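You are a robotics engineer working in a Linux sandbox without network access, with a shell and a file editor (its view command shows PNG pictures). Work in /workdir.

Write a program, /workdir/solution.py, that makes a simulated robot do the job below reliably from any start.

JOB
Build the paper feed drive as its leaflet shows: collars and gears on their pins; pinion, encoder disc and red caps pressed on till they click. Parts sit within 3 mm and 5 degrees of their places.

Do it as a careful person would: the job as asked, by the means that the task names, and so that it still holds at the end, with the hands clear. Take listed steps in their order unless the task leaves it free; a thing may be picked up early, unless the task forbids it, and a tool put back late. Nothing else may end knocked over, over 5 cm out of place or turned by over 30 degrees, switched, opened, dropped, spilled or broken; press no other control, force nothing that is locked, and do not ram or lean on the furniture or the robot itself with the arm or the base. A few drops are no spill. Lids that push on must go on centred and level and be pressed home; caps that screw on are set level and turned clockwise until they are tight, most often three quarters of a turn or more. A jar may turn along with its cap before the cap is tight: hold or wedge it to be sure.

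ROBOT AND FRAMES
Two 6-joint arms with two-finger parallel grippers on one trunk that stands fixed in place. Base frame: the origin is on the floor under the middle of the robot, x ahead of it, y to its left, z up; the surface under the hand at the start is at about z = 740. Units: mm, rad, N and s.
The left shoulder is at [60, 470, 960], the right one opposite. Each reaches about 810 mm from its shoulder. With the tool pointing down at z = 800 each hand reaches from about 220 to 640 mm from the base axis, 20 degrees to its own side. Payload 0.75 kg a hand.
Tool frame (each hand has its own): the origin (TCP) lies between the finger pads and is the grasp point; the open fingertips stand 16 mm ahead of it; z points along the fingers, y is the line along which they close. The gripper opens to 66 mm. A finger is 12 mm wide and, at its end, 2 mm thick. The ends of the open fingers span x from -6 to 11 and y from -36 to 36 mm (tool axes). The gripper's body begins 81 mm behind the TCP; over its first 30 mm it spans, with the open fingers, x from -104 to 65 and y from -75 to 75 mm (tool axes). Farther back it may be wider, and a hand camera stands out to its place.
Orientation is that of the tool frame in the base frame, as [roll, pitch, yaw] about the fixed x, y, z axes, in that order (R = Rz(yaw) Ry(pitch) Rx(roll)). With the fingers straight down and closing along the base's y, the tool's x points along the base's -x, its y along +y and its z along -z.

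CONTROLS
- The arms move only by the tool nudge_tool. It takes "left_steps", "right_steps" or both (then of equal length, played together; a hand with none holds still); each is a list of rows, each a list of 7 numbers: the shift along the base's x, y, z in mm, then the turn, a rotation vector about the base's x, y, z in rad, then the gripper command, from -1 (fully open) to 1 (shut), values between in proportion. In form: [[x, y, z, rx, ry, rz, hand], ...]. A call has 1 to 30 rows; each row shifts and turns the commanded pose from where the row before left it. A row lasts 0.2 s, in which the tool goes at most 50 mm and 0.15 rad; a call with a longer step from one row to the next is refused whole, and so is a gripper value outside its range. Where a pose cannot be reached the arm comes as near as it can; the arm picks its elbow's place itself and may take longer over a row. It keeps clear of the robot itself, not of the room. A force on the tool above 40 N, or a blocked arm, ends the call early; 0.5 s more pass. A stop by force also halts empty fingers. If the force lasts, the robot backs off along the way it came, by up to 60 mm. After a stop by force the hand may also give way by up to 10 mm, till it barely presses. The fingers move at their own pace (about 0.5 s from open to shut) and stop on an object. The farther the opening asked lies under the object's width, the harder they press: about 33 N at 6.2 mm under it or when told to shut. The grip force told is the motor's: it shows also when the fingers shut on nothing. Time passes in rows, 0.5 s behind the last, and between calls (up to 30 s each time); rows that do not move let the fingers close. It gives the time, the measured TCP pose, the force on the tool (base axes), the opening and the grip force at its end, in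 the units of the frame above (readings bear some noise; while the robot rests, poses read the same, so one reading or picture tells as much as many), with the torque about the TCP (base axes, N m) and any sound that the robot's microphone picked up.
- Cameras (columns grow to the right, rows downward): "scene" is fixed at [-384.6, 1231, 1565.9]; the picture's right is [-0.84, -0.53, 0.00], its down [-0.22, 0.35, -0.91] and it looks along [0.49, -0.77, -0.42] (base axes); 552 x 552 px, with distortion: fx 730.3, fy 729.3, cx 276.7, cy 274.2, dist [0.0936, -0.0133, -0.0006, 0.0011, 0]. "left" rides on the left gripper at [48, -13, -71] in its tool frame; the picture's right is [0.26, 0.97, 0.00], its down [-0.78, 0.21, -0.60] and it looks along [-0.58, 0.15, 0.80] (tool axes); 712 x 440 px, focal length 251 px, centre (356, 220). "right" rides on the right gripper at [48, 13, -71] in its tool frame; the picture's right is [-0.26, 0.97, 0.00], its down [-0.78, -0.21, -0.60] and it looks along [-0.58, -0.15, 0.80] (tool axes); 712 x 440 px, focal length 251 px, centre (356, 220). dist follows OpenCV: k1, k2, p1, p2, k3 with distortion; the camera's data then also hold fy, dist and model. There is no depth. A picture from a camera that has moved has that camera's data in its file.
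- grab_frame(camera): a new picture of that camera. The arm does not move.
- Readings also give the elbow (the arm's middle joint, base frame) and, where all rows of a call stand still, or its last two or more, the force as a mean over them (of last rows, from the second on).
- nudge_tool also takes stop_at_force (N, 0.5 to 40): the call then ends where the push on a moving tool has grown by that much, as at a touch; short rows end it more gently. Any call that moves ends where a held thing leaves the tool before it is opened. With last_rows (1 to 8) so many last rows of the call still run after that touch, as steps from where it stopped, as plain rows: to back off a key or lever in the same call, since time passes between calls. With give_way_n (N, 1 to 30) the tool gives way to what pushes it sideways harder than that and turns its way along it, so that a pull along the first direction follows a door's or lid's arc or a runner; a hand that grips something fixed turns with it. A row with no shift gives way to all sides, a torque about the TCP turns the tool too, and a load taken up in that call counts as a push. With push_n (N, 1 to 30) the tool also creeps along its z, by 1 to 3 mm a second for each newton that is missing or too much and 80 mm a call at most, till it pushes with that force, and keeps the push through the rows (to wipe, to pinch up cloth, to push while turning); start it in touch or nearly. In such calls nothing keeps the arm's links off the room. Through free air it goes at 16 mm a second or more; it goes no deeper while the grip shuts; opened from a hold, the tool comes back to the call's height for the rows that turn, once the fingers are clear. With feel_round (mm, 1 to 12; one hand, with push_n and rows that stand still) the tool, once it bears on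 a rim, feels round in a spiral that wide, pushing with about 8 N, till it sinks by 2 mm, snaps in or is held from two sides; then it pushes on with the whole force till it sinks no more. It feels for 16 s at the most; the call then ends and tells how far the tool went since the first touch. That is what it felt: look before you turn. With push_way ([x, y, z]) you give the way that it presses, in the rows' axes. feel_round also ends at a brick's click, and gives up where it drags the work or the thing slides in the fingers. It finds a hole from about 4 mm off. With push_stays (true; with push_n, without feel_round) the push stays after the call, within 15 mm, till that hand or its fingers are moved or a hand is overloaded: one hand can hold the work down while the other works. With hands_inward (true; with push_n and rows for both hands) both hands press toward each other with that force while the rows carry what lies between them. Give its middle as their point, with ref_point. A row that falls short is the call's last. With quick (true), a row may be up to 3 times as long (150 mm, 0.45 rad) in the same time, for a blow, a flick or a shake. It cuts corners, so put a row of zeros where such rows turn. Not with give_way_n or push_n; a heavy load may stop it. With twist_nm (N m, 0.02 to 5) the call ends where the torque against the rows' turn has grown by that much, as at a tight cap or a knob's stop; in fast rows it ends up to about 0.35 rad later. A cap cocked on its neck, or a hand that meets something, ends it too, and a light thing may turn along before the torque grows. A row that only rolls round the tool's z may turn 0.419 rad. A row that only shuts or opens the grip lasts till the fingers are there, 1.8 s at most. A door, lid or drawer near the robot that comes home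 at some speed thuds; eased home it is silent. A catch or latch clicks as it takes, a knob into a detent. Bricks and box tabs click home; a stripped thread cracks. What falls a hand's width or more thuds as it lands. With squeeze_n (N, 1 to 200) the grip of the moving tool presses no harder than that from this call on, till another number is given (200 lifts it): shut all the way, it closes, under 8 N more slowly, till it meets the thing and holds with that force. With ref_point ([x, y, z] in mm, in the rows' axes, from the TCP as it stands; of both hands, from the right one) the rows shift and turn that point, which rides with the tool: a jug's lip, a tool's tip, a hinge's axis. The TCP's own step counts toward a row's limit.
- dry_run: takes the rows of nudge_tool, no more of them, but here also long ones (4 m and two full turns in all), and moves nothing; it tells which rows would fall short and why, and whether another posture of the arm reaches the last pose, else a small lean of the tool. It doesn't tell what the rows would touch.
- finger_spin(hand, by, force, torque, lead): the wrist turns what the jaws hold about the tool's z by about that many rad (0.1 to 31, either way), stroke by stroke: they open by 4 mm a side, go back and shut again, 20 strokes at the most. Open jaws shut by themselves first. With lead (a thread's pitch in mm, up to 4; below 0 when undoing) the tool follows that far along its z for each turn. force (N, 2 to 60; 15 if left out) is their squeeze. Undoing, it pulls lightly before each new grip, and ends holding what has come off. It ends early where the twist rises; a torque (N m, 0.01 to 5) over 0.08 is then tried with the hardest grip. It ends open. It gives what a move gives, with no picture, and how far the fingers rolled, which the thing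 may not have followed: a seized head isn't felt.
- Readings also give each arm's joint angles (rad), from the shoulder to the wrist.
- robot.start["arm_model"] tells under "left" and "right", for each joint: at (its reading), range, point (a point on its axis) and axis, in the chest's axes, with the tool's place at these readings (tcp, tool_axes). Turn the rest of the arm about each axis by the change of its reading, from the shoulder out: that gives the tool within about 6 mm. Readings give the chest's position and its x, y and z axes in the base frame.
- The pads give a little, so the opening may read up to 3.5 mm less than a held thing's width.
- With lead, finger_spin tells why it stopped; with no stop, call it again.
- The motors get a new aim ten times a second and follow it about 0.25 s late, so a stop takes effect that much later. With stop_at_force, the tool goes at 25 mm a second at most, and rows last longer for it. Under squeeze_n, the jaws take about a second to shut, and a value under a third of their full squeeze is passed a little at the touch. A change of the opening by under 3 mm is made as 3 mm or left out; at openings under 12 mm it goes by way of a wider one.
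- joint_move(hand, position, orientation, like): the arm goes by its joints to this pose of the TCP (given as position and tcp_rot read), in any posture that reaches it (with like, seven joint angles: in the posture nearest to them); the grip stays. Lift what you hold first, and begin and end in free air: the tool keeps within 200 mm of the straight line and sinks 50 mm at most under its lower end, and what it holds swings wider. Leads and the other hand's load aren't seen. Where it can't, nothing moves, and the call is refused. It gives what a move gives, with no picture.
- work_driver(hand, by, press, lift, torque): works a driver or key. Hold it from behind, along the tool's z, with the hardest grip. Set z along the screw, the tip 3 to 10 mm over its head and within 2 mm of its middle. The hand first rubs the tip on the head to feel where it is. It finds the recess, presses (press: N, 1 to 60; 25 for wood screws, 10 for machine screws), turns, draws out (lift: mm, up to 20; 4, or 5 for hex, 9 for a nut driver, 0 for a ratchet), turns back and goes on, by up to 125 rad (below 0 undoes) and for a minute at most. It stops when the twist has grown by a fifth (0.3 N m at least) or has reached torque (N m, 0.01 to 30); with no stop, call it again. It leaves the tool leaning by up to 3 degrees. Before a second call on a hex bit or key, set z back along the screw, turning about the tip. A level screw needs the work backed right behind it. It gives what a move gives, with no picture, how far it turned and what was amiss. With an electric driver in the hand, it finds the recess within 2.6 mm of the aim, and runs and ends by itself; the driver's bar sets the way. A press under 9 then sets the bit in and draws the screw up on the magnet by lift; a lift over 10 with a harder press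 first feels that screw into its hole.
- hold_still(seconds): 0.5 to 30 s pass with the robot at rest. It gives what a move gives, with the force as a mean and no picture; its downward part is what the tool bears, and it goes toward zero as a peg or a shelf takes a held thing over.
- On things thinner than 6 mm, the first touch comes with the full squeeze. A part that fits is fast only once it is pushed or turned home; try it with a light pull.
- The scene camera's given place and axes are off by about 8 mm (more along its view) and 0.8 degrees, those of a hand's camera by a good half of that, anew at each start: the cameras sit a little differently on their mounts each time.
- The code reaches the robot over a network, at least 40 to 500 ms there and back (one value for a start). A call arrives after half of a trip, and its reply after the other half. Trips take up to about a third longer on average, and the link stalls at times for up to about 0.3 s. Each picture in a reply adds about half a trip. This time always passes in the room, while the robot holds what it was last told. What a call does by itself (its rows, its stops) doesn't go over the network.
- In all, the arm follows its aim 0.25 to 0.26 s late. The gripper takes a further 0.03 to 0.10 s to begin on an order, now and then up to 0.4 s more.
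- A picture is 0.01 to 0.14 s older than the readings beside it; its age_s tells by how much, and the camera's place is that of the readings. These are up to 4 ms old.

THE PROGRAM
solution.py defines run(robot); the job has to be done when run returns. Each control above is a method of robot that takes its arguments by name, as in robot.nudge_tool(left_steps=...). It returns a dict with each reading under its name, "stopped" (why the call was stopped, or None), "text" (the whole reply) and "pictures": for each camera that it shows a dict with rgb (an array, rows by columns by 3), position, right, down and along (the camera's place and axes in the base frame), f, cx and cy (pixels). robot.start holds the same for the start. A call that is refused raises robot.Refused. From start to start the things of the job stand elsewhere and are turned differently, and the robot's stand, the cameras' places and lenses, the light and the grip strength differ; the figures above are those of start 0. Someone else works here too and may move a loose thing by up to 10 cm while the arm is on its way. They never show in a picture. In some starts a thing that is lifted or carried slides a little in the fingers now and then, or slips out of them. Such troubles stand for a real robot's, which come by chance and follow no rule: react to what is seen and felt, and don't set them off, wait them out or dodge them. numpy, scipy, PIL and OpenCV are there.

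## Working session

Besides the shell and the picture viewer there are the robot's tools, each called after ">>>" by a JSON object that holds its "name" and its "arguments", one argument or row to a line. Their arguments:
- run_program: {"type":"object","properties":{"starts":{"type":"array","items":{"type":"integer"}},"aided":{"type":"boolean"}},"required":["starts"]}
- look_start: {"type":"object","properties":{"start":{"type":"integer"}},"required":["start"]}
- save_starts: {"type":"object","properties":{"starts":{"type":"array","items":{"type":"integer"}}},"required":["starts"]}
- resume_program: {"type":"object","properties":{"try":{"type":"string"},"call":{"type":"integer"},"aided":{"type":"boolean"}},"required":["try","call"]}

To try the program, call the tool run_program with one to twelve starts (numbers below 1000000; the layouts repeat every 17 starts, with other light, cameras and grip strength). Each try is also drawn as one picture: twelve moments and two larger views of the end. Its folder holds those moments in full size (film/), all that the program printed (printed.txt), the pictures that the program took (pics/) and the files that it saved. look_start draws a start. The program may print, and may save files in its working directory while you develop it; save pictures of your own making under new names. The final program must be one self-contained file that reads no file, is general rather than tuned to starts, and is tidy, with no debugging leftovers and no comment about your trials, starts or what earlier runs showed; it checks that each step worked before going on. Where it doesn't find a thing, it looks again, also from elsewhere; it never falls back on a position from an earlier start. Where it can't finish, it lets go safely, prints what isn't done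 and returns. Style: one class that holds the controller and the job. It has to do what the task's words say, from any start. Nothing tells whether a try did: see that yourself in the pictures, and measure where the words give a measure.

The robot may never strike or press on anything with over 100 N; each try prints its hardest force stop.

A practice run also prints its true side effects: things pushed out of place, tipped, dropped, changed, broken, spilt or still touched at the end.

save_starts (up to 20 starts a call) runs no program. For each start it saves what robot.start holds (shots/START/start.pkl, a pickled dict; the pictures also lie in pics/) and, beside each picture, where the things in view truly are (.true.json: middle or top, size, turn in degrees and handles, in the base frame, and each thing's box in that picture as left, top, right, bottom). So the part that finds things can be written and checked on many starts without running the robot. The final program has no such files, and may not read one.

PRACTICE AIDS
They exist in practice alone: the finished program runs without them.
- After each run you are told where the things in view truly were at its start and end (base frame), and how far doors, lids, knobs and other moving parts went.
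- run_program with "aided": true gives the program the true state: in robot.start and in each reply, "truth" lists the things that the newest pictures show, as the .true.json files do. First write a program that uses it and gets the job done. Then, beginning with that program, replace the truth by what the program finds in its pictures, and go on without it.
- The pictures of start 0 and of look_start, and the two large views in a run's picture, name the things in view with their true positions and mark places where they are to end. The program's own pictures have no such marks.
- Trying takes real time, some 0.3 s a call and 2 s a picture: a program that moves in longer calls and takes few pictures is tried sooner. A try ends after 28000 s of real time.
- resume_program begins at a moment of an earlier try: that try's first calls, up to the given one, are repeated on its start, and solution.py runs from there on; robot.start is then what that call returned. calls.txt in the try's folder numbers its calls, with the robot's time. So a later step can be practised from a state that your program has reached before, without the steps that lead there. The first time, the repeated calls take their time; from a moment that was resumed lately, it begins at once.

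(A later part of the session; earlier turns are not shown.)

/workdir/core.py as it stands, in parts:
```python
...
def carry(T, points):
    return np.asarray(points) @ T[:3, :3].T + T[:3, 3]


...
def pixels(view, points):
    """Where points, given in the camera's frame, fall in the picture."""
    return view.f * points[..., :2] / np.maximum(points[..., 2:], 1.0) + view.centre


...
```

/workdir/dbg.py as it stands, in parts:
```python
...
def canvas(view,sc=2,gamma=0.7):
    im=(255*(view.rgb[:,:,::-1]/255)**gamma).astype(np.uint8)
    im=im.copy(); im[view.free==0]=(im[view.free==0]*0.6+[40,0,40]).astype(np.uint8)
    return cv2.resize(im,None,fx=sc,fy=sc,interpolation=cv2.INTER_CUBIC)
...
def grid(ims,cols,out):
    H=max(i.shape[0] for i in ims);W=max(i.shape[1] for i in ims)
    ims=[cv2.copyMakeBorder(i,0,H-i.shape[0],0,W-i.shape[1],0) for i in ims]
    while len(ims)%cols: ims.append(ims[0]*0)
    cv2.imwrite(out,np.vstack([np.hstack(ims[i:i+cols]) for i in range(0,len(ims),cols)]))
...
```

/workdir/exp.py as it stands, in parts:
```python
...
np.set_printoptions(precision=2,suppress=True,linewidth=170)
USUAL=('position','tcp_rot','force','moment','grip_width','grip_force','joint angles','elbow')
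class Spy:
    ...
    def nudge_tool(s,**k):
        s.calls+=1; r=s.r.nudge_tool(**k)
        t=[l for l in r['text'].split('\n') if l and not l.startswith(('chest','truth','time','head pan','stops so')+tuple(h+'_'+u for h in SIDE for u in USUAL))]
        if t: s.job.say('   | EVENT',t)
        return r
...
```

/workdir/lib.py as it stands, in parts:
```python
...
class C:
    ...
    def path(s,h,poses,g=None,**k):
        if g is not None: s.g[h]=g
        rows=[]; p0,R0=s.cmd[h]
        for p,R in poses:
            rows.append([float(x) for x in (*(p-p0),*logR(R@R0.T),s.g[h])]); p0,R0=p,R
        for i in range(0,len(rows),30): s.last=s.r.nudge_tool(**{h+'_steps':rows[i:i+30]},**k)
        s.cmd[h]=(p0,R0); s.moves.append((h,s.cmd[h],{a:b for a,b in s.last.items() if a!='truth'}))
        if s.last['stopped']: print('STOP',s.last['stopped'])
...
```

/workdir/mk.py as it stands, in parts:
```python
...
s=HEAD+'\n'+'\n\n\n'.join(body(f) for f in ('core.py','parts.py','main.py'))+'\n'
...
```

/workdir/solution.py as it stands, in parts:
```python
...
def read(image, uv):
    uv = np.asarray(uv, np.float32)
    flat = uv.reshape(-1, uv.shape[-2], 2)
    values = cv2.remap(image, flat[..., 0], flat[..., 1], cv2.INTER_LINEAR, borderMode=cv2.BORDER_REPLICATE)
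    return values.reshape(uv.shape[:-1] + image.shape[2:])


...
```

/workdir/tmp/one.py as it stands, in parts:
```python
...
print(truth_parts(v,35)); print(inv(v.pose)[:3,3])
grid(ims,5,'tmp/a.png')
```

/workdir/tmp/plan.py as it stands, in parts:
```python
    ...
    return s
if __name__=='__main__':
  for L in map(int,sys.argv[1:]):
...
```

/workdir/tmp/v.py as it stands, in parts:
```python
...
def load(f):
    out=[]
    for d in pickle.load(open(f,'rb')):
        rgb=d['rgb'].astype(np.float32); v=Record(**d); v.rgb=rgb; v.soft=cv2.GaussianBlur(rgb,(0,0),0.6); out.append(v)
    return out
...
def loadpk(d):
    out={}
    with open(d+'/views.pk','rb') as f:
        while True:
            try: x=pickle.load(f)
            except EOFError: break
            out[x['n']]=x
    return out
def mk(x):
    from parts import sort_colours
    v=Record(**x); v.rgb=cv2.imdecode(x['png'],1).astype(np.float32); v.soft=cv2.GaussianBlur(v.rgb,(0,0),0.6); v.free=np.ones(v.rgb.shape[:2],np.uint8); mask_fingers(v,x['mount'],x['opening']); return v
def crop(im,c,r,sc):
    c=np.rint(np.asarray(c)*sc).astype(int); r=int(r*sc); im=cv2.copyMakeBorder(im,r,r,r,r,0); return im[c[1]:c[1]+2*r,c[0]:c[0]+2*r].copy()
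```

>>> {"name": "run_program", "arguments": {
  "starts": [65,64,58,53,56,62]
}}

```text
start 65: the program crashed; ended at 7 s after 1 calls; force stops 0; side effects: none; picture: runs/018_start65/film.png
truly, at the start (base frame, mm): white gear middle [609.0, -200.0, 755.0], turned 91.0 degrees; black gear middle [603.0, -113.0, 755.0], turned 76.0 degrees; short collar middle [476.0, 255.0, 750.0], turned 149.0 degrees; cream gear middle [525.0, 310.0, 755.0], turned 96.0 degrees; tall collar middle [551.0, 256.0, 755.0], turned -108.0 degrees; orange gear middle [538.0, -157.0, 755.0], turned -170.0 degrees; grey gear middle [612.0, 335.0, 755.0], turned -90.0 degrees; short collar middle [478.0, 104.0, 750.0], turned 49.0 degrees; green gear middle [442.0, -172.0, 755.0], turned -48.0 degrees; tall collar middle [429.0, 132.0, 755.0], turned 174.0 degrees; motor pinion middle [646.0, 397.0, 747.0], turned -40.0 degrees; encoder disc middle [431.0, 255.0, 753.0], turned -40.0 degrees; retaining cap middle [475.0, 209.0, 752.0], turned 19.0 degrees; retaining cap middle [430.0, 15.0, 752.0], turned -9.0 degrees; retaining cap middle [444.0, 336.0, 752.0], turned 78.0 degrees; retaining cap middle [434.0, -33.0, 752.0], turned -37.0 degrees
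truly, at the end (base frame, mm): white gear middle [609.0, -200.0, 755.0], turned 91.0 degrees; black gear middle [603.0, -113.0, 755.0], turned 76.0 degrees; short collar middle [476.0, 255.0, 750.0], turned 149.0 degrees; cream gear middle [525.0, 310.0, 755.0], turned 96.0 degrees; tall collar middle [551.0, 256.0, 755.0], turned -108.0 degrees; orange gear middle [538.0, -157.0, 755.0], turned -170.0 degrees; grey gear middle [612.0, 335.0, 755.0], turned -90.0 degrees; short collar middle [478.0, 104.0, 750.0], turned 49.0 degrees; green gear middle [442.0, -172.0, 755.0], turned -48.0 degrees; tall collar middle [429.0, 132.0, 755.0], turned 174.0 degrees; motor pinion middle [646.0, 397.0, 747.0], turned -40.0 degrees; encoder disc middle [431.0, 255.0, 753.0], turned -40.0 degrees; retaining cap middle [475.0, 209.0, 752.0], turned 19.0 degrees; retaining cap middle [430.0, 15.0, 752.0], turned -9.0 degrees; retaining cap middle [444.0, 336.0, 752.0], turned 78.0 degrees; retaining cap middle [434.0, -33.0, 752.0], turned -37.0 degrees
Traceback (most recent call last):
  File "solution.py", line 1515, in run
    try: s.build()
         ~~~~~~~^^
  File "solution.py", line 1421, in build
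    self.park(arm)
    ~~~~~~~~~^^^^^
  File "solution.py", line 1017, in park
    self.drive(arm, [[inverse(arm.hand, aside), inverse(arm.hand, home)]])
    ~~~~~~~~~~^^^^^^^^^^^^^^^^^^^^^^^^^^^^^^^^^^^^^^^^^^^^^^^^^^^^^^^^^^^^
  File "solution.py", line 836, in drive
    stopped = self.send(arm, aims + [aims[-1], forward(arm.hand, self.aim_for(arm, q))[0]])
  File "solution.py", line 791, in send
    reply = self.robot.nudge_tool(**{arm.hand + "_steps": rows})
  File "solution.py", line 1458, in nudge_tool
    if t: s.job.say('   | EVENT',t)
          ~~~~~~~~~^^^^^^^^^^^^^^^^
  File "solution.py", line 1464, in say
    def say(s,*a): print(*a,file=s.f,flush=True)
                   ~~~~~^^^^^^^^^^^^^^^^^^^^^^^^
TypeError: Exp.__init__.<locals>.<lambda>() got an unexpected keyword argument 'file'

During handling of the above exception, another exception occurred:

Traceback (most recent call last):
  File "solution.py", line 1516, in run
    except Exception: s.say(traceback.format_exc()); builtins.print('CRASH',sys.exc_info()[1])
                      ~~~~~^^^^^^^^^^^^^^^^^^^^^^^^
  File "solution.py", line 1464, in say
    def say(s,*a): print(*a,file=s.f,flush=True)
                   ~~~~~^^^^^^^^^^^^^^^^^^^^^^^^
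TypeError: Exp.__init__.<locals>.<lambda>() got an unexpected keyword argument 'file'

start 64: the program crashed; ended at 7 s after 1 calls; force stops 0; side effects: none; picture: runs/018_start64/film.png
truly, at the start (base frame, mm): white gear middle [313.0, -77.0, 755.0], turned -92.0 degrees; black gear middle [370.0, -160.0, 755.0], turned -90.0 degrees; short collar middle [411.0, 308.0, 750.0], turned 158.0 degrees; cream gear middle [450.0, 210.0, 755.0], turned -90.0 degrees; tall collar middle [517.0, 257.0, 749.0], turned 47.0 degrees; orange gear middle [289.0, -176.0, 755.0], turned -62.0 degrees; grey gear middle [462.0, 285.0, 755.0], turned -90.0 degrees; short collar middle [289.0, 303.0, 750.0], turned -133.0 degrees; green gear middle [457.0, -238.0, 755.0], turned -90.0 degrees; tall collar middle [346.0, 64.0, 755.0], turned -137.0 degrees; motor pinion middle [372.0, 190.0, 755.0], turned -90.0 degrees; encoder disc middle [300.0, 220.0, 753.0], turned 96.0 degrees; retaining cap middle [291.0, 175.0, 752.0], turned 29.0 degrees; retaining cap middle [327.0, 150.0, 752.0], turned 162.0 degrees; retaining cap middle [279.0, 337.0, 746.0], turned -109.0 degrees; retaining cap middle [336.0, -253.0, 752.0], turned 50.0 degrees
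truly, at the end (base frame, mm): white gear middle [313.0, -77.0, 755.0], turned -92.0 degrees; black gear middle [370.0, -160.0, 755.0], turned -90.0 degrees; short collar middle [411.0, 308.0, 750.0], turned 158.0 degrees; cream gear middle [450.0, 210.0, 755.0], turned -90.0 degrees; tall collar middle [517.0, 257.0, 749.0], turned 47.0 degrees; orange gear middle [289.0, -176.0, 755.0], turned -62.0 degrees; grey gear middle [462.0, 285.0, 755.0], turned -90.0 degrees; short collar middle [289.0, 303.0, 750.0], turned -133.0 degrees; green gear middle [457.0, -238.0, 755.0], turned -90.0 degrees; tall collar middle [346.0, 64.0, 755.0], turned -137.0 degrees; motor pinion middle [372.0, 190.0, 755.0], turned -90.0 degrees; encoder disc middle [300.0, 220.0, 753.0], turned 96.0 degrees; retaining cap middle [291.0, 175.0, 752.0], turned 29.0 degrees; retaining cap middle [327.0, 150.0, 752.0], turned 162.0 degrees; retaining cap middle [279.0, 337.0, 746.0], turned -109.0 degrees; retaining cap middle [336.0, -253.0, 752.0], turned 50.0 degrees
Traceback (most recent call last):
  File "solution.py", line 1515, in run
    try: s.build()
         ~~~~~~~^^
  File "solution.py", line 1421, in build
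    self.park(arm)
    ~~~~~~~~~^^^^^
  File "solution.py", line 1017, in park
    self.drive(arm, [[inverse(arm.hand, aside), inverse(arm.hand, home)]])
    ~~~~~~~~~~^^^^^^^^^^^^^^^^^^^^^^^^^^^^^^^^^^^^^^^^^^^^^^^^^^^^^^^^^^^^
  File "solution.py", line 836, in drive
    stopped = self.send(arm, aims + [aims[-1], forward(arm.hand, self.aim_for(arm, q))[0]])
  File "solution.py", line 791, in send
    reply = self.robot.nudge_tool(**{arm.hand + "_steps": rows})
  File "solution.py", line 1458, in nudge_tool
    if t: s.job.say('   | EVENT',t)
          ~~~~~~~~~^^^^^^^^^^^^^^^^
  File "solution.py", line 1464, in say
    def say(s,*a): print(*a,file=s.f,flush=True)
                   ~~~~~^^^^^^^^^^^^^^^^^^^^^^^^
TypeError: Exp.__init__.<locals>.<lambda>() got an unexpected keyword argument 'file'

During handling of the above exception, another exception occurred:

Traceback (most recent call last):
  File "solution.py", line 1516, in run
    except Exception: s.say(traceback.format_exc()); builtins.print('CRASH',sys.exc_info()[1])
                      ~~~~~^^^^^^^^^^^^^^^^^^^^^^^^
  File "solution.py", line 1464, in say
    def say(s,*a): print(*a,file=s.f,flush=True)
                   ~~~~~^^^^^^^^^^^^^^^^^^^^^^^^
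TypeError: Exp.__init__.<locals>.<lambda>() got an unexpected keyword argument 'file'

start 58: the program crashed; ended at 7 s after 1 calls; force stops 0; side effects: none; picture: runs/018_start58/film.png
truly, at the start (base frame, mm): white gear middle [441.0, -112.0, 755.0], turned 115.0 degrees; black gear middle [370.0, -110.0, 755.0], turned -90.0 degrees; short collar middle [334.0, 260.0, 750.0], turned -43.0 degrees; cream gear middle [450.0, 260.0, 755.0], turned -90.0 degrees; tall collar middle [480.0, 393.0, 749.0], turned 121.0 degrees; orange gear middle [325.0, -199.0, 755.0], turned -163.0 degrees; grey gear middle [462.0, 335.0, 755.0], turned -90.0 degrees; short collar middle [342.0, 154.0, 750.0], turned 27.0 degrees; green gear middle [433.0, -207.0, 755.0], turned -50.0 degrees; tall collar middle [358.0, 394.0, 749.0], turned -32.0 degrees; motor pinion middle [285.0, 274.0, 755.0], turned -12.0 degrees; encoder disc middle [305.0, 210.0, 753.0], turned -93.0 degrees; retaining cap middle [279.0, 364.0, 752.0], turned 155.0 degrees; retaining cap middle [275.0, 51.0, 752.0], turned -126.0 degrees; retaining cap middle [370.0, -170.0, 752.0], turned -9.0 degrees; retaining cap middle [273.0, -167.0, 752.0], turned -28.0 degrees
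truly, at the end (base frame, mm): white gear middle [441.0, -112.0, 755.0], turned 115.0 degrees; black gear middle [370.0, -110.0, 755.0], turned -90.0 degrees; short collar middle [334.0, 260.0, 750.0], turned -43.0 degrees; cream gear middle [450.0, 260.0, 755.0], turned -90.0 degrees; tall collar middle [480.0, 393.0, 749.0], turned 121.0 degrees; orange gear middle [325.0, -199.0, 755.0], turned -163.0 degrees; grey gear middle [462.0, 335.0, 755.0], turned -90.0 degrees; short collar middle [342.0, 154.0, 750.0], turned 27.0 degrees; green gear middle [433.0, -207.0, 755.0], turned -50.0 degrees; tall collar middle [358.0, 394.0, 749.0], turned -32.0 degrees; motor pinion middle [285.0, 274.0, 755.0], turned -12.0 degrees; encoder disc middle [305.0, 210.0, 753.0], turned -93.0 degrees; retaining cap middle [279.0, 364.0, 752.0], turned 155.0 degrees; retaining cap middle [275.0, 51.0, 752.0], turned -126.0 degrees; retaining cap middle [370.0, -170.0, 752.0], turned -9.0 degrees; retaining cap middle [273.0, -167.0, 752.0], turned -28.0 degrees
Traceback (most recent call last):
  File "solution.py", line 1515, in run
    try: s.build()
         ~~~~~~~^^
  File "solution.py", line 1421, in build
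    self.park(arm)
    ~~~~~~~~~^^^^^
  File "solution.py", line 1017, in park
    self.drive(arm, [[inverse(arm.hand, aside), inverse(arm.hand, home)]])
    ~~~~~~~~~~^^^^^^^^^^^^^^^^^^^^^^^^^^^^^^^^^^^^^^^^^^^^^^^^^^^^^^^^^^^^
  File "solution.py", line 836, in drive
    stopped = self.send(arm, aims + [aims[-1], forward(arm.hand, self.aim_for(arm, q))[0]])
  File "solution.py", line 791, in send
    reply = self.robot.nudge_tool(**{arm.hand + "_steps": rows})
  File "solution.py", line 1458, in nudge_tool
    if t: s.job.say('   | EVENT',t)
          ~~~~~~~~~^^^^^^^^^^^^^^^^
  File "solution.py", line 1464, in say
    def say(s,*a): print(*a,file=s.f,flush=True)
                   ~~~~~^^^^^^^^^^^^^^^^^^^^^^^^
TypeError: Exp.__init__.<locals>.<lambda>() got an unexpected keyword argument 'file'

During handling of the above exception, another exception occurred:

Traceback (most recent call last):
  File "solution.py", line 1516, in run
    except Exception: s.say(traceback.format_exc()); builtins.print('CRASH',sys.exc_info()[1])
                      ~~~~~^^^^^^^^^^^^^^^^^^^^^^^^
  File "solution.py", line 1464, in say
    def say(s,*a): print(*a,file=s.f,flush=True)
                   ~~~~~^^^^^^^^^^^^^^^^^^^^^^^^
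TypeError: Exp.__init__.<locals>.<lambda>() got an unexpected keyword argument 'file'

start 53: the program crashed; ended at 7 s after 1 calls; force stops 0; side effects: none; picture: runs/018_start53/film.png
truly, at the start (base frame, mm): white gear middle [555.0, -173.0, 755.0], turned -167.0 degrees; black gear middle [461.0, -186.0, 755.0], turned 49.0 degrees; short collar middle [493.0, 86.0, 750.0], turned -31.0 degrees; cream gear middle [591.0, 209.0, 755.0], turned 134.0 degrees; tall collar middle [492.0, 231.0, 755.0], turned 52.0 degrees; orange gear middle [468.0, -265.0, 755.0], turned 66.0 degrees; grey gear middle [542.0, 291.0, 755.0], turned 127.0 degrees; short collar middle [454.0, 49.0, 750.0], turned -63.0 degrees; green gear middle [607.0, -238.0, 755.0], turned -90.0 degrees; tall collar middle [438.0, 140.0, 755.0], turned 85.0 degrees; motor pinion middle [420.0, 14.0, 755.0], turned -164.0 degrees; encoder disc middle [430.0, 254.0, 753.0], turned 141.0 degrees; retaining cap middle [430.0, -28.0, 752.0], turned 22.0 degrees; retaining cap middle [497.0, 135.0, 752.0], turned -113.0 degrees; retaining cap middle [423.0, 98.0, 752.0], turned 154.0 degrees; retaining cap middle [487.0, 41.0, 752.0], turned 81.0 degrees
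truly, at the end (base frame, mm): white gear middle [555.0, -173.0, 755.0], turned -167.0 degrees; black gear middle [461.0, -186.0, 755.0], turned 49.0 degrees; short collar middle [493.0, 86.0, 750.0], turned -31.0 degrees; cream gear middle [591.0, 209.0, 755.0], turned 134.0 degrees; tall collar middle [492.0, 231.0, 755.0], turned 52.0 degrees; orange gear middle [468.0, -265.0, 755.0], turned 66.0 degrees; grey gear middle [542.0, 291.0, 755.0], turned 127.0 degrees; short collar middle [454.0, 49.0, 750.0], turned -63.0 degrees; green gear middle [607.0, -238.0, 755.0], turned -90.0 degrees; tall collar middle [438.0, 140.0, 755.0], turned 85.0 degrees; motor pinion middle [420.0, 14.0, 755.0], turned -164.0 degrees; encoder disc middle [430.0, 254.0, 753.0], turned 141.0 degrees; retaining cap middle [430.0, -28.0, 752.0], turned 22.0 degrees; retaining cap middle [497.0, 135.0, 752.0], turned -113.0 degrees; retaining cap middle [423.0, 98.0, 752.0], turned 154.0 degrees; retaining cap middle [487.0, 41.0, 752.0], turned 81.0 degrees
Traceback (most recent call last):
  File "solution.py", line 1515, in run
    try: s.build()
         ~~~~~~~^^
  File "solution.py", line 1421, in build
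    self.park(arm)
    ~~~~~~~~~^^^^^
  File "solution.py", line 1017, in park
    self.drive(arm, [[inverse(arm.hand, aside), inverse(arm.hand, home)]])
    ~~~~~~~~~~^^^^^^^^^^^^^^^^^^^^^^^^^^^^^^^^^^^^^^^^^^^^^^^^^^^^^^^^^^^^
  File "solution.py", line 836, in drive
    stopped = self.send(arm, aims + [aims[-1], forward(arm.hand, self.aim_for(arm, q))[0]])
  File "solution.py", line 791, in send
    reply = self.robot.nudge_tool(**{arm.hand + "_steps": rows})
  File "solution.py", line 1458, in nudge_tool
    if t: s.job.say('   | EVENT',t)
          ~~~~~~~~~^^^^^^^^^^^^^^^^
  File "solution.py", line 1464, in say
    def say(s,*a): print(*a,file=s.f,flush=True)
                   ~~~~~^^^^^^^^^^^^^^^^^^^^^^^^
TypeError: Exp.__init__.<locals>.<lambda>() got an unexpected keyword argument 'file'

During handling of the above exception, another exception occurred:

Traceback (most recent call last):
  File "solution.py", line 1516, in run
    except Exception: s.say(traceback.format_exc()); builtins.print('CRASH',sys.exc_info()[1])
                      ~~~~~^^^^^^^^^^^^^^^^^^^^^^^^
  File "solution.py", line 1464, in say
    def say(s,*a): print(*a,file=s.f,flush=True)
                   ~~~~~^^^^^^^^^^^^^^^^^^^^^^^^
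TypeError: Exp.__init__.<locals>.<lambda>() got an unexpected keyword argument 'file'

start 56: the program crashed; ended at 7 s after 1 calls; force stops 0; side effects: none; picture: runs/018_start56/film.png
truly, at the start (base frame, mm): white gear middle [489.0, -219.0, 755.0], turned 125.0 degrees; black gear middle [420.0, -210.0, 755.0], turned -90.0 degrees; short collar middle [501.0, 294.0, 744.0], turned 14.0 degrees; cream gear middle [500.0, 160.0, 755.0], turned -90.0 degrees; tall collar middle [460.0, 228.0, 755.0], turned -102.0 degrees; orange gear middle [475.0, -289.0, 755.0], turned 50.0 degrees; grey gear middle [512.0, 235.0, 755.0], turned -90.0 degrees; short collar middle [329.0, 187.0, 750.0], turned 118.0 degrees; green gear middle [339.0, -259.0, 755.0], turned 86.0 degrees; tall collar middle [324.0, -35.0, 755.0], turned -1.0 degrees; motor pinion middle [377.0, 258.0, 755.0], turned 35.0 degrees; encoder disc middle [361.0, 117.0, 753.0], turned -113.0 degrees; retaining cap middle [439.0, 287.0, 746.0], turned -25.0 degrees; retaining cap middle [328.0, 51.0, 752.0], turned 86.0 degrees; retaining cap middle [346.0, 220.0, 752.0], turned -121.0 degrees; retaining cap middle [382.0, 185.0, 752.0], turned -29.0 degrees
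truly, at the end (base frame, mm): white gear middle [489.0, -219.0, 755.0], turned 125.0 degrees; black gear middle [420.0, -210.0, 755.0], turned -90.0 degrees; short collar middle [501.0, 294.0, 744.0], turned 14.0 degrees; cream gear middle [500.0, 160.0, 755.0], turned -90.0 degrees; tall collar middle [460.0, 228.0, 755.0], turned -102.0 degrees; orange gear middle [475.0, -289.0, 755.0], turned 50.0 degrees; grey gear middle [512.0, 235.0, 755.0], turned -90.0 degrees; short collar middle [329.0, 187.0, 750.0], turned 118.0 degrees; green gear middle [339.0, -259.0, 755.0], turned 86.0 degrees; tall collar middle [324.0, -35.0, 755.0], turned -1.0 degrees; motor pinion middle [377.0, 258.0, 755.0], turned 35.0 degrees; encoder disc middle [361.0, 117.0, 753.0], turned -113.0 degrees; retaining cap middle [439.0, 287.0, 746.0], turned -25.0 degrees; retaining cap middle [328.0, 51.0, 752.0], turned 86.0 degrees; retaining cap middle [346.0, 220.0, 752.0], turned -121.0 degrees; retaining cap middle [382.0, 185.0, 752.0], turned -29.0 degrees
Traceback (most recent call last):
  File "solution.py", line 1515, in run
    try: s.build()
         ~~~~~~~^^
  File "solution.py", line 1421, in build
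    self.park(arm)
    ~~~~~~~~~^^^^^
  File "solution.py", line 1017, in park
    self.drive(arm, [[inverse(arm.hand, aside), inverse(arm.hand, home)]])
    ~~~~~~~~~~^^^^^^^^^^^^^^^^^^^^^^^^^^^^^^^^^^^^^^^^^^^^^^^^^^^^^^^^^^^^
  File "solution.py", line 836, in drive
    stopped = self.send(arm, aims + [aims[-1], forward(arm.hand, self.aim_for(arm, q))[0]])
  File "solution.py", line 791, in send
    reply = self.robot.nudge_tool(**{arm.hand + "_steps": rows})
  File "solution.py", line 1458, in nudge_tool
    if t: s.job.say('   | EVENT',t)
          ~~~~~~~~~^^^^^^^^^^^^^^^^
  File "solution.py", line 1464, in say
    def say(s,*a): print(*a,file=s.f,flush=True)
                   ~~~~~^^^^^^^^^^^^^^^^^^^^^^^^
TypeError: Exp.__init__.<locals>.<lambda>() got an unexpected keyword argument 'file'

During handling of the above exception, another exception occurred:

Traceback (most recent call last):
  File "solution.py", line 1516, in run
    except Exception: s.say(traceback.format_exc()); builtins.print('CRASH',sys.exc_info()[1])
                      ~~~~~^^^^^^^^^^^^^^^^^^^^^^^^
  File "solution.py", line 1464, in say
    def say(s,*a): print(*a,file=s.f,flush=True)
                   ~~~~~^^^^^^^^^^^^^^^^^^^^^^^^
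TypeError: Exp.__init__.<locals>.<lambda>() got an unexpected keyword argument 'file'

start 62: the program crashed; ended at 7 s after 1 calls; force stops 0; side effects: none; picture: runs/018_start62/film.png
truly, at the start (base frame, mm): white gear middle [435.0, -151.0, 755.0], turned -136.0 degrees; black gear middle [528.0, -233.0, 755.0], turned -171.0 degrees; short collar middle [504.0, 154.0, 750.0], turned -15.0 degrees; cream gear middle [600.0, 160.0, 755.0], turned -90.0 degrees; tall collar middle [468.0, 344.0, 749.0], turned -142.0 degrees; orange gear middle [619.0, -316.0, 755.0], turned -131.0 degrees; grey gear middle [612.0, 235.0, 755.0], turned -90.0 degrees; short collar middle [435.0, 221.0, 750.0], turned -177.0 degrees; green gear middle [436.0, -300.0, 755.0], turned -172.0 degrees; tall collar middle [571.0, 231.0, 755.0], turned -10.0 degrees; motor pinion middle [478.0, 199.0, 755.0], turned 177.0 degrees; encoder disc middle [530.0, 198.0, 753.0], turned 23.0 degrees; retaining cap middle [498.0, -120.0, 752.0], turned 90.0 degrees; retaining cap middle [493.0, -15.0, 752.0], turned -179.0 degrees; retaining cap middle [602.0, -263.0, 752.0], turned -92.0 degrees; retaining cap middle [420.0, -39.0, 752.0], turned -100.0 degrees
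truly, at the end (base frame, mm): white gear middle [435.0, -151.0, 755.0], turned -136.0 degrees; black gear middle [528.0, -233.0, 755.0], turned -171.0 degrees; short collar middle [504.0, 154.0, 750.0], turned -15.0 degrees; cream gear middle [600.0, 160.0, 755.0], turned -90.0 degrees; tall collar middle [468.0, 344.0, 749.0], turned -142.0 degrees; orange gear middle [619.0, -316.0, 755.0], turned -131.0 degrees; grey gear middle [612.0, 235.0, 755.0], turned -90.0 degrees; short collar middle [435.0, 221.0, 750.0], turned -177.0 degrees; green gear middle [436.0, -300.0, 755.0], turned -172.0 degrees; tall collar middle [571.0, 231.0, 755.0], turned -10.0 degrees; motor pinion middle [478.0, 199.0, 755.0], turned 177.0 degrees; encoder disc middle [530.0, 198.0, 753.0], turned 23.0 degrees; retaining cap middle [498.0, -120.0, 752.0], turned 90.0 degrees; retaining cap middle [493.0, -15.0, 752.0], turned -179.0 degrees; retaining cap middle [602.0, -263.0, 752.0], turned -92.0 degrees; retaining cap middle [420.0, -39.0, 752.0], turned -100.0 degrees
Traceback (most recent call last):
  File "solution.py", line 1515, in run
    try: s.build()
         ~~~~~~~^^
  File "solution.py", line 1421, in build
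    self.park(arm)
    ~~~~~~~~~^^^^^
  File "solution.py", line 1017, in park
    self.drive(arm, [[inverse(arm.hand, aside), inverse(arm.hand, home)]])
    ~~~~~~~~~~^^^^^^^^^^^^^^^^^^^^^^^^^^^^^^^^^^^^^^^^^^^^^^^^^^^^^^^^^^^^
  File "solution.py", line 836, in drive
    stopped = self.send(arm, aims + [aims[-1], forward(arm.hand, self.aim_for(arm, q))[0]])
  File "solution.py", line 791, in send
    reply = self.robot.nudge_tool(**{arm.hand + "_steps": rows})
  File "solution.py", line 1458, in nudge_tool
    if t: s.job.say('   | EVENT',t)
          ~~~~~~~~~^^^^^^^^^^^^^^^^
  File "solution.py", line 1464, in say
    def say(s,*a): print(*a,file=s.f,flush=True)
                   ~~~~~^^^^^^^^^^^^^^^^^^^^^^^^
TypeError: Exp.__init__.<locals>.<lambda>() got an unexpected keyword argument 'file'

During handling of the above exception, another exception occurred:

Traceback (most recent call last):
  File "solution.py", line 1516, in run
    except Exception: s.say(traceback.format_exc()); builtins.print('CRASH',sys.exc_info()[1])
                      ~~~~~^^^^^^^^^^^^^^^^^^^^^^^^
  File "solution.py", line 1464, in say
    def say(s,*a): print(*a,file=s.f,flush=True)
                   ~~~~~^^^^^^^^^^^^^^^^^^^^^^^^
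TypeError: Exp.__init__.<locals>.<lambda>() got an unexpected keyword argument 'file'
```

```bash
cd /workdir && sed -i 's/def say(s,\*a): print(\*a,file=s.f,flush=True)/def say(s,*a): s.f.write(" ".join(map(str,a))+"\\n"); s.f.flush()/' exp.py && python3 mk.py dev && cat > tmp/smoke.py <<'E'
import sys,os,pickle,runpy,symtable,builtins,numpy as np
src=open('/workdir/solution.py').read(); os.makedirs('/workdir/tmp/smoke',exist_ok=True); os.chdir('/workdir/tmp/smoke')
G=runpy.run_path('/workdir/solution.py')
def walk(t):
    for y in t.get_symbols():
        if y.is_global() and y.is_referenced() and y.get_name() not in G and not hasattr(builtins,y.get_name()): print('UNDEFINED',y.get_name(),'in',t.get_name())
    for c in t.get_children(): walk(c)
walk(symtable.symtable(src,'s','exec'))
class R:
    class Refused(Exception): pass
    start=pickle.load(open('/workdir/shots/0/start.pkl','rb'))
    def nudge_tool(s,**k): return {**s.start,'stopped':None,'text':'x'}
    def grab_frame(s,camera): return {'pictures':s.start['pictures']}
import time; t=time.time()
class Stop(BaseException): pass
n=[0]; f=R.nudge_tool
def lim(s,**k):
    n[0]+=1
    if n[0]>25: raise Stop
    return f(s,**k)
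R.nudge_tool=lim
try: G['run'](R())
except Stop: print('smoke ok')
E
python3 tmp/smoke.py; tail -3 tmp/smoke/out.txt | cut -c1-200
```

```text
UNDEFINED lean in top
t=0 the plate was not found
smoke ok
   | EVENT ['x']
      BIGMISS r 63 [ -63.41  270.24 -101.58] [-1207.29 -1523.47  3335.44]
   | EVENT ['x']
```

>>> {"name": "run_program", "arguments": {
  "starts": [82]
}}

```text
start 82: the program ran to its end; ended at 1813 s after 963 calls; force stops 16, the hardest at 41 N; side effects: none; picture: runs/019_start82/film.png
truly, at the start (base frame, mm): white gear middle [609.0, -200.0, 755.0], turned 91.0 degrees; black gear middle [603.0, -113.0, 755.0], turned 76.0 degrees; short collar middle [476.0, 255.0, 750.0], turned 149.0 degrees; cream gear middle [525.0, 310.0, 755.0], turned 96.0 degrees; tall collar middle [551.0, 256.0, 755.0], turned -108.0 degrees; orange gear middle [538.0, -157.0, 755.0], turned -170.0 degrees; grey gear middle [612.0, 335.0, 755.0], turned -90.0 degrees; short collar middle [478.0, 104.0, 750.0], turned 49.0 degrees; green gear middle [442.0, -172.0, 755.0], turned -48.0 degrees; tall collar middle [429.0, 132.0, 755.0], turned 174.0 degrees; motor pinion middle [646.0, 397.0, 747.0], turned -40.0 degrees; encoder disc middle [431.0, 255.0, 753.0], turned -40.0 degrees; retaining cap middle [475.0, 209.0, 752.0], turned 19.0 degrees; retaining cap middle [430.0, 15.0, 752.0], turned -9.0 degrees; retaining cap middle [444.0, 336.0, 752.0], turned 78.0 degrees; retaining cap middle [434.0, -33.0, 752.0], turned -37.0 degrees
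truly, at the end (base frame, mm): white gear middle [607.0, -199.0, 755.0], turned 92.0 degrees; black gear middle [601.0, -112.0, 755.0], turned 76.0 degrees; short collar middle [474.0, 256.0, 750.0], turned 149.0 degrees; cream gear middle [523.0, 311.0, 755.0], turned 96.0 degrees; tall collar middle [549.0, 257.0, 755.0], turned -108.0 degrees; orange gear middle [536.0, -156.0, 755.0], turned -170.0 degrees; grey gear middle [610.0, 336.0, 755.0], turned -90.0 degrees; short collar middle [476.0, 105.0, 750.0], turned 49.0 degrees; green gear middle [440.0, -171.0, 755.0], turned -48.0 degrees; tall collar middle [427.0, 133.0, 755.0], turned 174.0 degrees; motor pinion middle [573.0, 72.0, 765.0], turned 83.0 degrees; encoder disc middle [429.0, 256.0, 753.0], turned -40.0 degrees; retaining cap middle [473.0, 210.0, 752.0], turned 19.0 degrees; retaining cap middle [428.0, 16.0, 752.0], turned -9.0 degrees; retaining cap middle [442.0, 337.0, 752.0], turned 78.0 degrees; retaining cap middle [478.0, -83.0, 752.0], turned -46.0 degrees
t=266 the motor pinion does not sit on its pin
t=446 the motor pinion does not sit on its pin
t=543 the motor pinion has shifted too far in the fingers
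t=734 the motor pinion does not sit on its pin
t=930 the motor pinion does not sit on its pin
t=1134 the motor pinion does not sit on its pin
t=1316 the motor pinion does not sit on its pin
t=1409 the motor pinion has shifted too far in the fingers
t=1622 the motor pinion does not sit on its pin
t=1798 the motor pinion does not sit on its pin
t=1813 not done: the motor pinion on the motor pin
t=1813 not done: the orange gear on the orange pin
t=1813 not done: the white gear on the white pin
t=1813 not done: the short collar on the black pin
t=1813 not done: the short collar on the grey pin
t=1813 not done: the tall collar on the green pin
t=1813 not done: the tall collar on the cream pin
t=1813 not done: the grey gear on the grey pin
t=1813 not done: the black gear on the black pin
t=1813 not done: the green gear on the green pin
t=1813 not done: the cream gear on the cream pin
t=1813 not done: the retaining cap on the orange pin
t=1813 not done: the retaining cap on the white pin
t=1813 not done: the retaining cap on the black pin
t=1813 not done: the retaining cap on the grey pin
t=1813 not done: the retaining cap on the green pin
t=1813 not done: the retaining cap on the cream pin
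t=1813 not done: the encoder disc on the motor pin
END 1812.7 0
```

```bash
cd /workdir; grep -v -E "^      miss|new " runs/019_start82/out.txt | awk '/^PLAN/{n++} n>=1 && n<=3' | cut -c1-185 | head -95
```

```text
PLAN t=73 motor pinion [  0.07 -10.05   9.7 ] left 0.55 [ 70.19 317.72   1.69] lean 0.15 [ 0.17  1.09  0.77 -0.16  1.22  1.12] [-137.1   96.     0. ] 1.57 1.5707963267948966
   | EVENT ["left joints allow a turn about the tool's z of: [4.014, -1.92]"]
   | EVENT ["left joints allow a turn about the tool's z of: [4.014, -1.92]"]
   look#17 l 28 0.76 [ 1.45 -0.91  1.79] [-0.19 -0.33 -0.21]
   | EVENT ["left joints allow a turn about the tool's z of: [4.189, -1.92]"]
   look#18 l 29 0.5 [-0.03  0.04  0.06] [-0.04  0.01 -0.12]
   | EVENT ["left joints allow a turn about the tool's z of: [4.189, -1.92]"]
   | EVENT ["left joints allow a turn about the tool's z of: [4.189, -1.92]"]
   | EVENT ["left joints allow a turn about the tool's z of: [4.189, -1.92]"]
      moved [ 1.73 -0.53  2.74] F [-8.5  1.1  0.9] load 
   | EVENT ['left_mean force: [-7.57, 1.81, -0.13]', 'right_mean force: [-0.36, 0.45, 0.07]', "left joints allow a turn about the tool's z of: [4.189, -1.92]"]
   look#19 l 29 0.42 [-0.01 -0.08 -0.36] [ 0.03  0.01 -0.01]
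    held 14.2 0.88 [-1.73  1.46 -0.34] [-0.  0.]  free 0.93 [ 0.08  1.09 -1.67] [-0.17  0.39] at [ 5.77 -0.1   9.95]
   | EVENT ["left joints allow a turn about the tool's z of: [3.491, -2.443]"]
   look#20 l 139 0.63 [-0.49 -0.72  0.46] [-0.24  0.02 -0.04]
    held 14.2 0.79 [-0.04  0.08 -0.05] [-0.02  0.01]  free 0.81 [ 0.47 -0.02 -0.43] [-0.11  0.23] at [ 5.72 -0.18  9.92]
   | EVENT ["left joints allow a turn about the tool's z of: [3.665, -2.443]"]
   | EVENT ["left joints allow a turn about the tool's z of: [3.665, -2.443]"]
      moved [-0.34  0.09  0.6 ] F [ 2.8 -2.5 -1.1] load [-128.62   94.3     6.6 ]
   | EVENT ['left_mean force: [-1.53, 0.84, -0.1]', 'right_mean force: [-0.27, 0.3, -0.11]', "left joints allow a turn about the tool's z of: [3.665, -2.443]"]
   | EVENT ["left joints allow a turn about the tool's z of: [3.665, -2.443]"]
      moved [-0.11  0.39 -2.7 ] F [ 9.7 -7.9 -4.3] load 
   | EVENT ["left joints allow a turn about the tool's z of: [3.491, -2.443]"]
   look#21 l 192 0.59 [-0.27  0.08 -0.07] [-0.04  0.08  0.  ]
ADVANCE call 53
PLAN t=106 motor pinion [  0.07 -10.05   9.7 ] left 0.11 [-137.7    96.52    7.7 ] lean 0.38 [ 0.76  0.59  1.84 -0.53  0.48 -2.06] [-137.1   96.     0. ] -1.57 -0.36
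   | EVENT ["left joints allow a turn about the tool's z of: [0.873, -5.236]"]
   | EVENT ["left joints allow a turn about the tool's z of: [0.873, -5.236]"]
   look#22 l 51 0.81 [-0.77  0.42 -0.46] [0.06 0.15 0.1 ]
   | EVENT ["left joints allow a turn about the tool's z of: [0.698, -5.236]"]
   look#23 l 34 0.7 [-0.03  0.13 -0.09] [0.03 0.03 0.06]
   | EVENT ["left joints allow a turn about the tool's z of: [0.873, -5.236]"]
   | EVENT ["left joints allow a turn about the tool's z of: [0.873, -5.236]"]
      moved [-1.89 -0.09 -1.84] F [-0.7  0.7 -3.4] load 
   | EVENT ['left_mean force: [0.61, 0.2, -0.6]', 'right_mean force: [-0.26, 0.03, 0.03]', "left joints allow a turn about the tool's z of: [0.873, -5.236]"]
   look#24 l 30 0.58 [ 0.05  0.28 -0.33] [0.08 0.04 0.05]
    held 14.2 0.62 [-0.   -0.08 -0.31] [-0. -0.]  free 0.67 [ 2.06  0.14 -0.8 ] [-0.04  2.12] at [6.7  0.09 8.53]
   | EVENT ["left joints allow a turn about the tool's z of: [4.363, -1.745]"]
   | EVENT ["left joints allow a turn about the tool's z of: [5.236, -0.698]"]
   look#25 l 383 0.6 [1.72 0.09 2.39] [ 0.22 -0.17 -0.16]
    SLID 14.2 0.78 [ 0.07  0.04 -0.17] [-0.01  0.02]  free 0.97 [ 2.61  0.44 -0.59] [0.09 4.32] at [ 8.08 -0.37  6.6 ]
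   | EVENT ["left joints allow a turn about the tool's z of: [5.236, -0.698]"]
   | EVENT ["left joints allow a turn about the tool's z of: [5.236, -0.698]"]
      moved [0.26 1.15 1.63] F [-2.4  2.1  1.1] load [-139.86   96.62    2.42]
   | EVENT ['left_mean force: [-0.08, -0.45, -0.43]', 'right_mean force: [-0.09, 0.27, -0.4]', "left joints allow a turn about the tool's z of: [5.236, -0.698]"]
   | EVENT ["left joints allow a turn about the tool's z of: [5.236, -0.873]"]
      moved [-0.06 -1.04 -1.38] F [ 1.5 -2.7 -3. ] load 
   | EVENT ["left joints allow a turn about the tool's z of: [5.061, -0.873]"]
   look#26 l 439 0.6 [-0.05 -0.36 -0.15] [-0.15  0.07 -0.01]
ADVANCE call 71
PLAN t=141 motor pinion [  0.07 -10.05   9.7 ] left 0.47 [-140.08   96.73    8.99] lean 0.47 [ 0.83  0.59  1.85 -0.8   0.53 -1.57] None 0.0 
   | EVENT ["left joints allow a turn about the tool's z of: [1.222, -4.712]"]
   | EVENT ["left joints allow a turn about the tool's z of: [1.222, -4.712]"]
   look#27 l 129 0.84 [-1.51 -0.33 -1.17] [0.07 0.28 0.14]
   | EVENT ["left joints allow a turn about the tool's z of: [1.396, -4.712]"]
   look#28 l 51 0.77 [-0.32  0.02 -0.32] [0.04 0.05 0.04]
   | EVENT ["left joints allow a turn about the tool's z of: [1.396, -4.538]"]
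   | EVENT ["left joints allow a turn about the tool's z of: [1.396, -4.538]"]
      moved [ 0.33  1.04 -0.87] F [ 1.9 -2.7 -1. ] load 
   | EVENT ['left_mean force: [-1.35, 2.08, -0.1]', 'right_mean force: [-0.02, 0.55, -0.16]', "left joints allow a turn about the tool's z of: [1.396, -4.538]"]
   look#29 l 32 0.63 [ 0.06 -0.02  0.01] [-0.01 -0.01 -0.03]
    held 14.2 0.72 [-0.38  1.24 -0.  ] [-0.  0.]  free 0.7 [ 0.24  1.03 -1.19] [-0.12 -5.68] at [ 3.11  0.05 12.04]
  thread motor
   | EVENT ["left joints allow a turn about the tool's z of: [3.665, -2.269]"]
   | EVENT ["left joints allow a turn about the tool's z of: [5.585, -0.524]"]
   look#30 l 301 0.78 [ 1.04  1.31 -0.51] [ 0.12 -0.14  0.3 ]
    held 14.2 0.73 [ 0.06 -0.06 -0.  ] [-0.02 -0.01]  free 0.73 [ 0.69 -0.08 -0.18] [ 0.11 -5.66] at [ 3.17  0.1  12.07]
   | EVENT ["left joints allow a turn about the tool's z of: [5.585, -0.524]"]
   | EVENT ["left joints allow a turn about the tool's z of: [5.411, -0.524]"]
      moved [-0.03  0.07  0.42] F [ 1.2 -1.7 -3.6] load [-0.54 -9.52 32.15]
   | EVENT ["left joints allow a turn about the tool's z of: [5.411, -0.524]"]
      moved [ 0.32 -0.21  2.29] F [-2.1  1.8 -0.3] load [  0.47 -10.35  26.5 ]
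   | EVENT ["left joints allow a turn about the tool's z of: [5.411, -0.524]"]
      moved [ 0.76 -0.74 -0.1 ] F [-3.3  1.6 -2.1] load [  0.84 -10.79  10.4 ]
  threaded [0.59 1.04 0.9  0.28 0.83 2.49]
   | EVENT ['left_mean force: [-0.47, -0.22, 10.15]', 'right_mean force: [-0.14, 0.16, 0.27]', "left joints allow a turn about the tool's z of: [5.411, -0.524]"]
      pushed 8 [ 0.2  -0.13 -0.69] F [-1.6  0.9 10.8] 14.2 load [  0.25 -10.22   9.72] False
   | EVENT ['left_mean force: [-2.31, 1.16, 15.93]', 'right_mean force: [0.04, 0.09, 0.14]', "left joints allow a turn about the tool's z of: [5.411, -0.524]"]
      pushed 13 [ 0.08 -0.04 -0.01] F [-5.2  3.2 15.8] 14.2 load [  0.15 -10.09   9.69] False
   | EVENT ['left_mean force: [9.41, -7.51, 20.13]', 'right_mean force: [0.02, -0.19, -0.06]', "left joints allow a turn about the tool's z of: [5.411, -0.524]"]
      pushed 18 [-0.01  0.16  0.  ] F [10.2 -6.6 20.5] 14.2 load [ 0.04 -9.9   9.69] False
   | EVENT ['left_mean force: [13.32, -9.79, 20.25]', 'right_mean force: [-0.22, -0.13, 0.4]', "left joints allow a turn about the tool's z of: [5.411, -0.524]"]
      pushed 22 [-1.27  2.44 -2.83] F [ 9.  -7.  21.1] 14.2 load [-1.32 -7.57  6.82] False
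   | EVENT ["left joints allow a turn about the tool's z of: [5.411, -0.524]"]
   | EVENT ['left_mean force: [9.4, -6.04, -1.99]', 'right_mean force: [0.04, 0.22, -0.24]', "left joints allow a turn about the tool's z of: [5.411, -0.524]"]
   | EVENT ["left joints allow a turn about the tool's z of: [5.411, -0.524]"]
      moved [-0.73  0.56 -2.9 ] F [12.2 -8.9 -3.7] load 
   | EVENT ["left joints allow a turn about the tool's z of: [5.411, -0.524]"]
   look#31 l 385 0.69 [0.24 0.26 0.29] [-0.06  0.07  0.02]
    SEATED motor pinion -0.6 False
  TOPPRESS
   | EVENT ["left joints allow a turn about the tool's z of: [5.585, -0.524]"]
   look#32 l 354 0.75 [-0.22 -0.15 -0.46] [ 0.01 -0.04 -0.03]
   | EVENT ["left joints allow a turn about the tool's z of: [5.585, -0.524]"]
   | EVENT ['left_mean force: [-8.02, 4.94, -0.92]', 'right_mean force: [-0.13, 0.02, 0.08]', "left joints allow a turn about the tool's z of: [5.585, -0.524]"]
```

```bash
cd /workdir && sed -i "s/'joint angles','elbow')/'joint angles','elbow','mean force')/; s/'head pan','stops so')/'head pan','stops so','left joints allow','right joints allow')/" exp.py; grep -v -E "^      miss|new " runs/019_start82/out.txt | sed -E "s/\"left joints allow[^\"]*\"//; s/'(left|right)_mean force[^']*',? ?//g" | grep -v 'EVENT \[\]' | awk '/TOPPRESS/{n++} n>=1 && n<=2' | cut -c1-220 | head -60; grep -c snap runs/019_start82/out.txt; grep -h -o "heard[^']*" runs/019_start82/out.txt | sort | uniq -c
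```

```text
  TOPPRESS
   look#32 l 354 0.75 [-0.22 -0.15 -0.46] [ 0.01 -0.04 -0.03]
      moved [ 0.92 -0.89  3.36] F [ 1.7 -1.7  0.8] load 
      pushed 8 [ 0.14 -0.1  -0.1 ] F [ 9.7 -5.7 10.8] 6.6 load  False
      pushed 16 [-0.78  1.37  0.08] F [ 17.8 -12.9  16.3] 6.6 load  False
      pushed 22 [-1.08  1.87 -0.01] F [ 8.8 -8.3 23.7] 6.9 load  False
      pushed 27 [-2.64  3.86  0.06] F [-4.5  3.5 30.3] 7.6 load  False
      moved [1.16 0.12 0.83] F [ 4.1 -3.5 -1.3] load 
   look#33 l 387 0.7 [ 0.52 -0.    0.37] [-0.14  0.03  0.07]
    SEATED motor pinion 0.4 False
  TOPPRESS
   look#34 l 350 0.75 [-0.11 -0.09 -0.5 ] [ 0.03  0.05 -0.01]
      moved [ 1.   -0.32  2.81] F [ 3.2 -1.5  0.8] load 
      pushed 8 [-0.5   0.93 -0.11] F [ 8.6 -6.5 11. ] 6.9 load  False
      pushed 16 [-0.6   1.11  0.01] F [ 3.9 -3.1 17.3] 6.9 load  False
      pushed 22 [-0.7   1.21 -0.1 ] F [13.8 -9.3 23.9] 6.9 load  False
   | EVENT [, 'stopped in row 5 (left hand): the force on the tool passed its limit at 40 N (the readings are from after the stop); the commanded pose is now the measured one']
      pushed 27 [-0.58  0.63  0.21] F [ 14.6 -10.5  -0.5] 6.9 load  False
      moved [ 2.1  -1.76  8.69] F [ 19.4 -13.3  -3.8] load 
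      BIGMISS l 9 [ -6.42   1.4  -15.31] [17.35 19.52 -2.35]
   look#35 l 422 0.67 [ 0.63 -0.11  0.37] [-0.1  -0.06  0.06]
    SEATED motor pinion 0.6 False
0
```

```bash
cd /workdir && cat > tmp/pv.py <<'E'
import sys; sys.path.insert(0,'/workdir/tmp')
from v import *
def tile(d,n,c,r=40,sc=4,g=0.7):
    v=mk(loadpk('runs/'+d)[n] if isinstance(d,str) else d[n]); v.free[:]=1; im=canvas(v,sc,g); t=crop(im,pixels(v,carry(v.pose,np.array(c,float))).clip(0,[711,439]),r,sc); cv2.putText(t,str(n),(4,14),0,.5,(0,255,255)); return t
if __name__=='__main__':
    A=loadpk('runs/019_start82'); B=loadpk('runs/017_start1')
    ims=[tile(A,n,[70.2,317.7,1.7]) for n in (15,16,17,18)]+[tile(A,n,[-137.7,96.5,8]) for n in (21,22,26,28)]+[tile(A,31,[0,-10,20]),tile(B,13,[-149,203.6,14]),tile(B,14,[-149,203.6,14]),tile(B,17,[0,-10,20])]
    grid(ims,4,'tmp/a.png')
E
python3 tmp/pv.py
```

```text
(no output)
```

View /workdir/tmp/a.png

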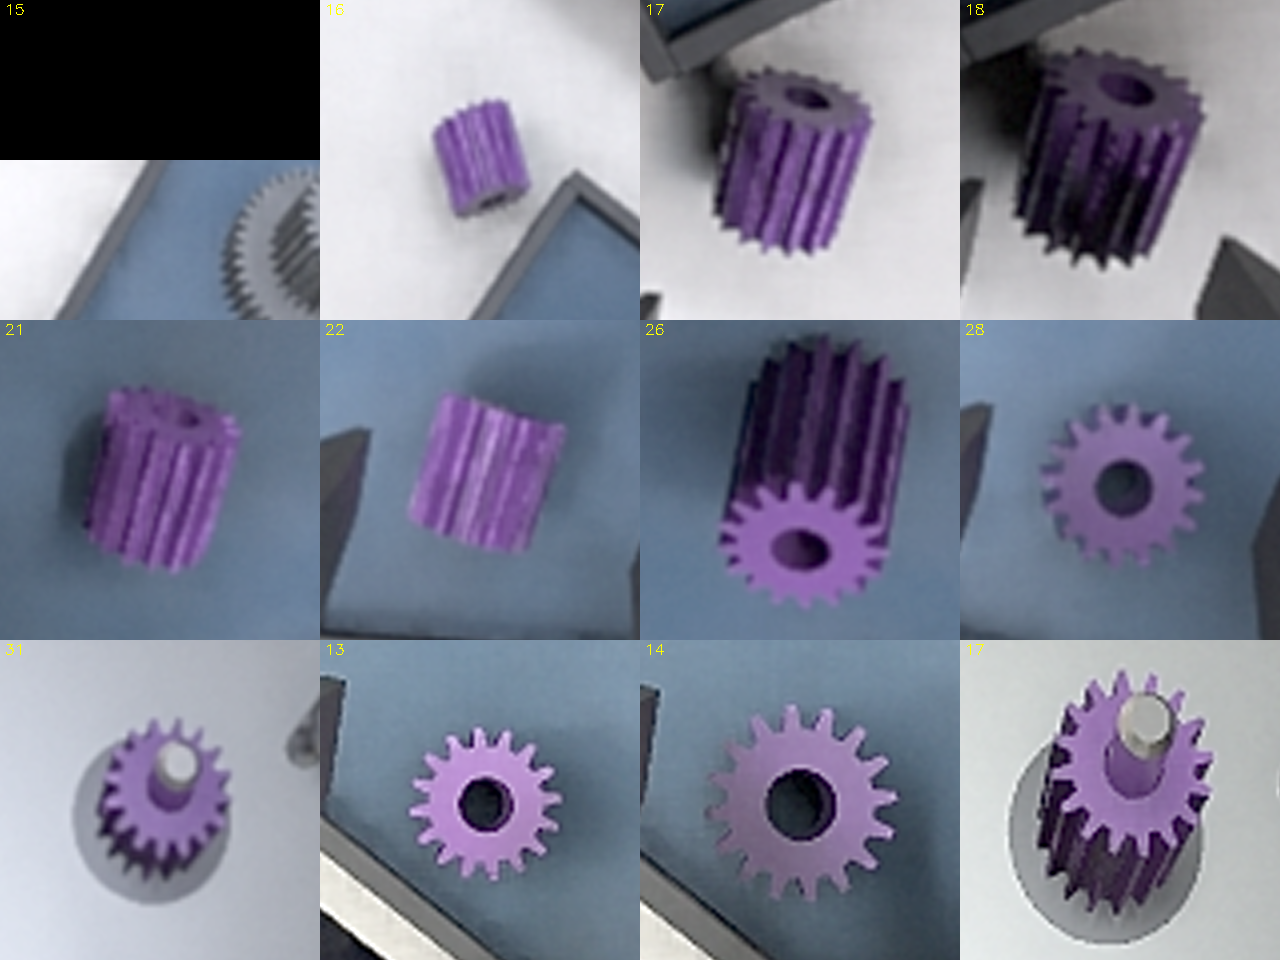

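```bash
cd /workdir && cat > solution.py <<'E'
def run(robot):
    for cam in ("left","scene"):
        r=robot.grab_frame(camera=cam)
        print([t for t in r.get("truth",[]) if "pinion" in t["name"] or "motor" in t["name"]])
E
sed -n 69,73p runs/019_start82/calls.txt
```

```text
69 138.3 s nudge_tool
70 140.6 s nudge_tool
71 140.7 s grab_frame
72 147.7 s nudge_tool
73 149.2 s nudge_tool
```

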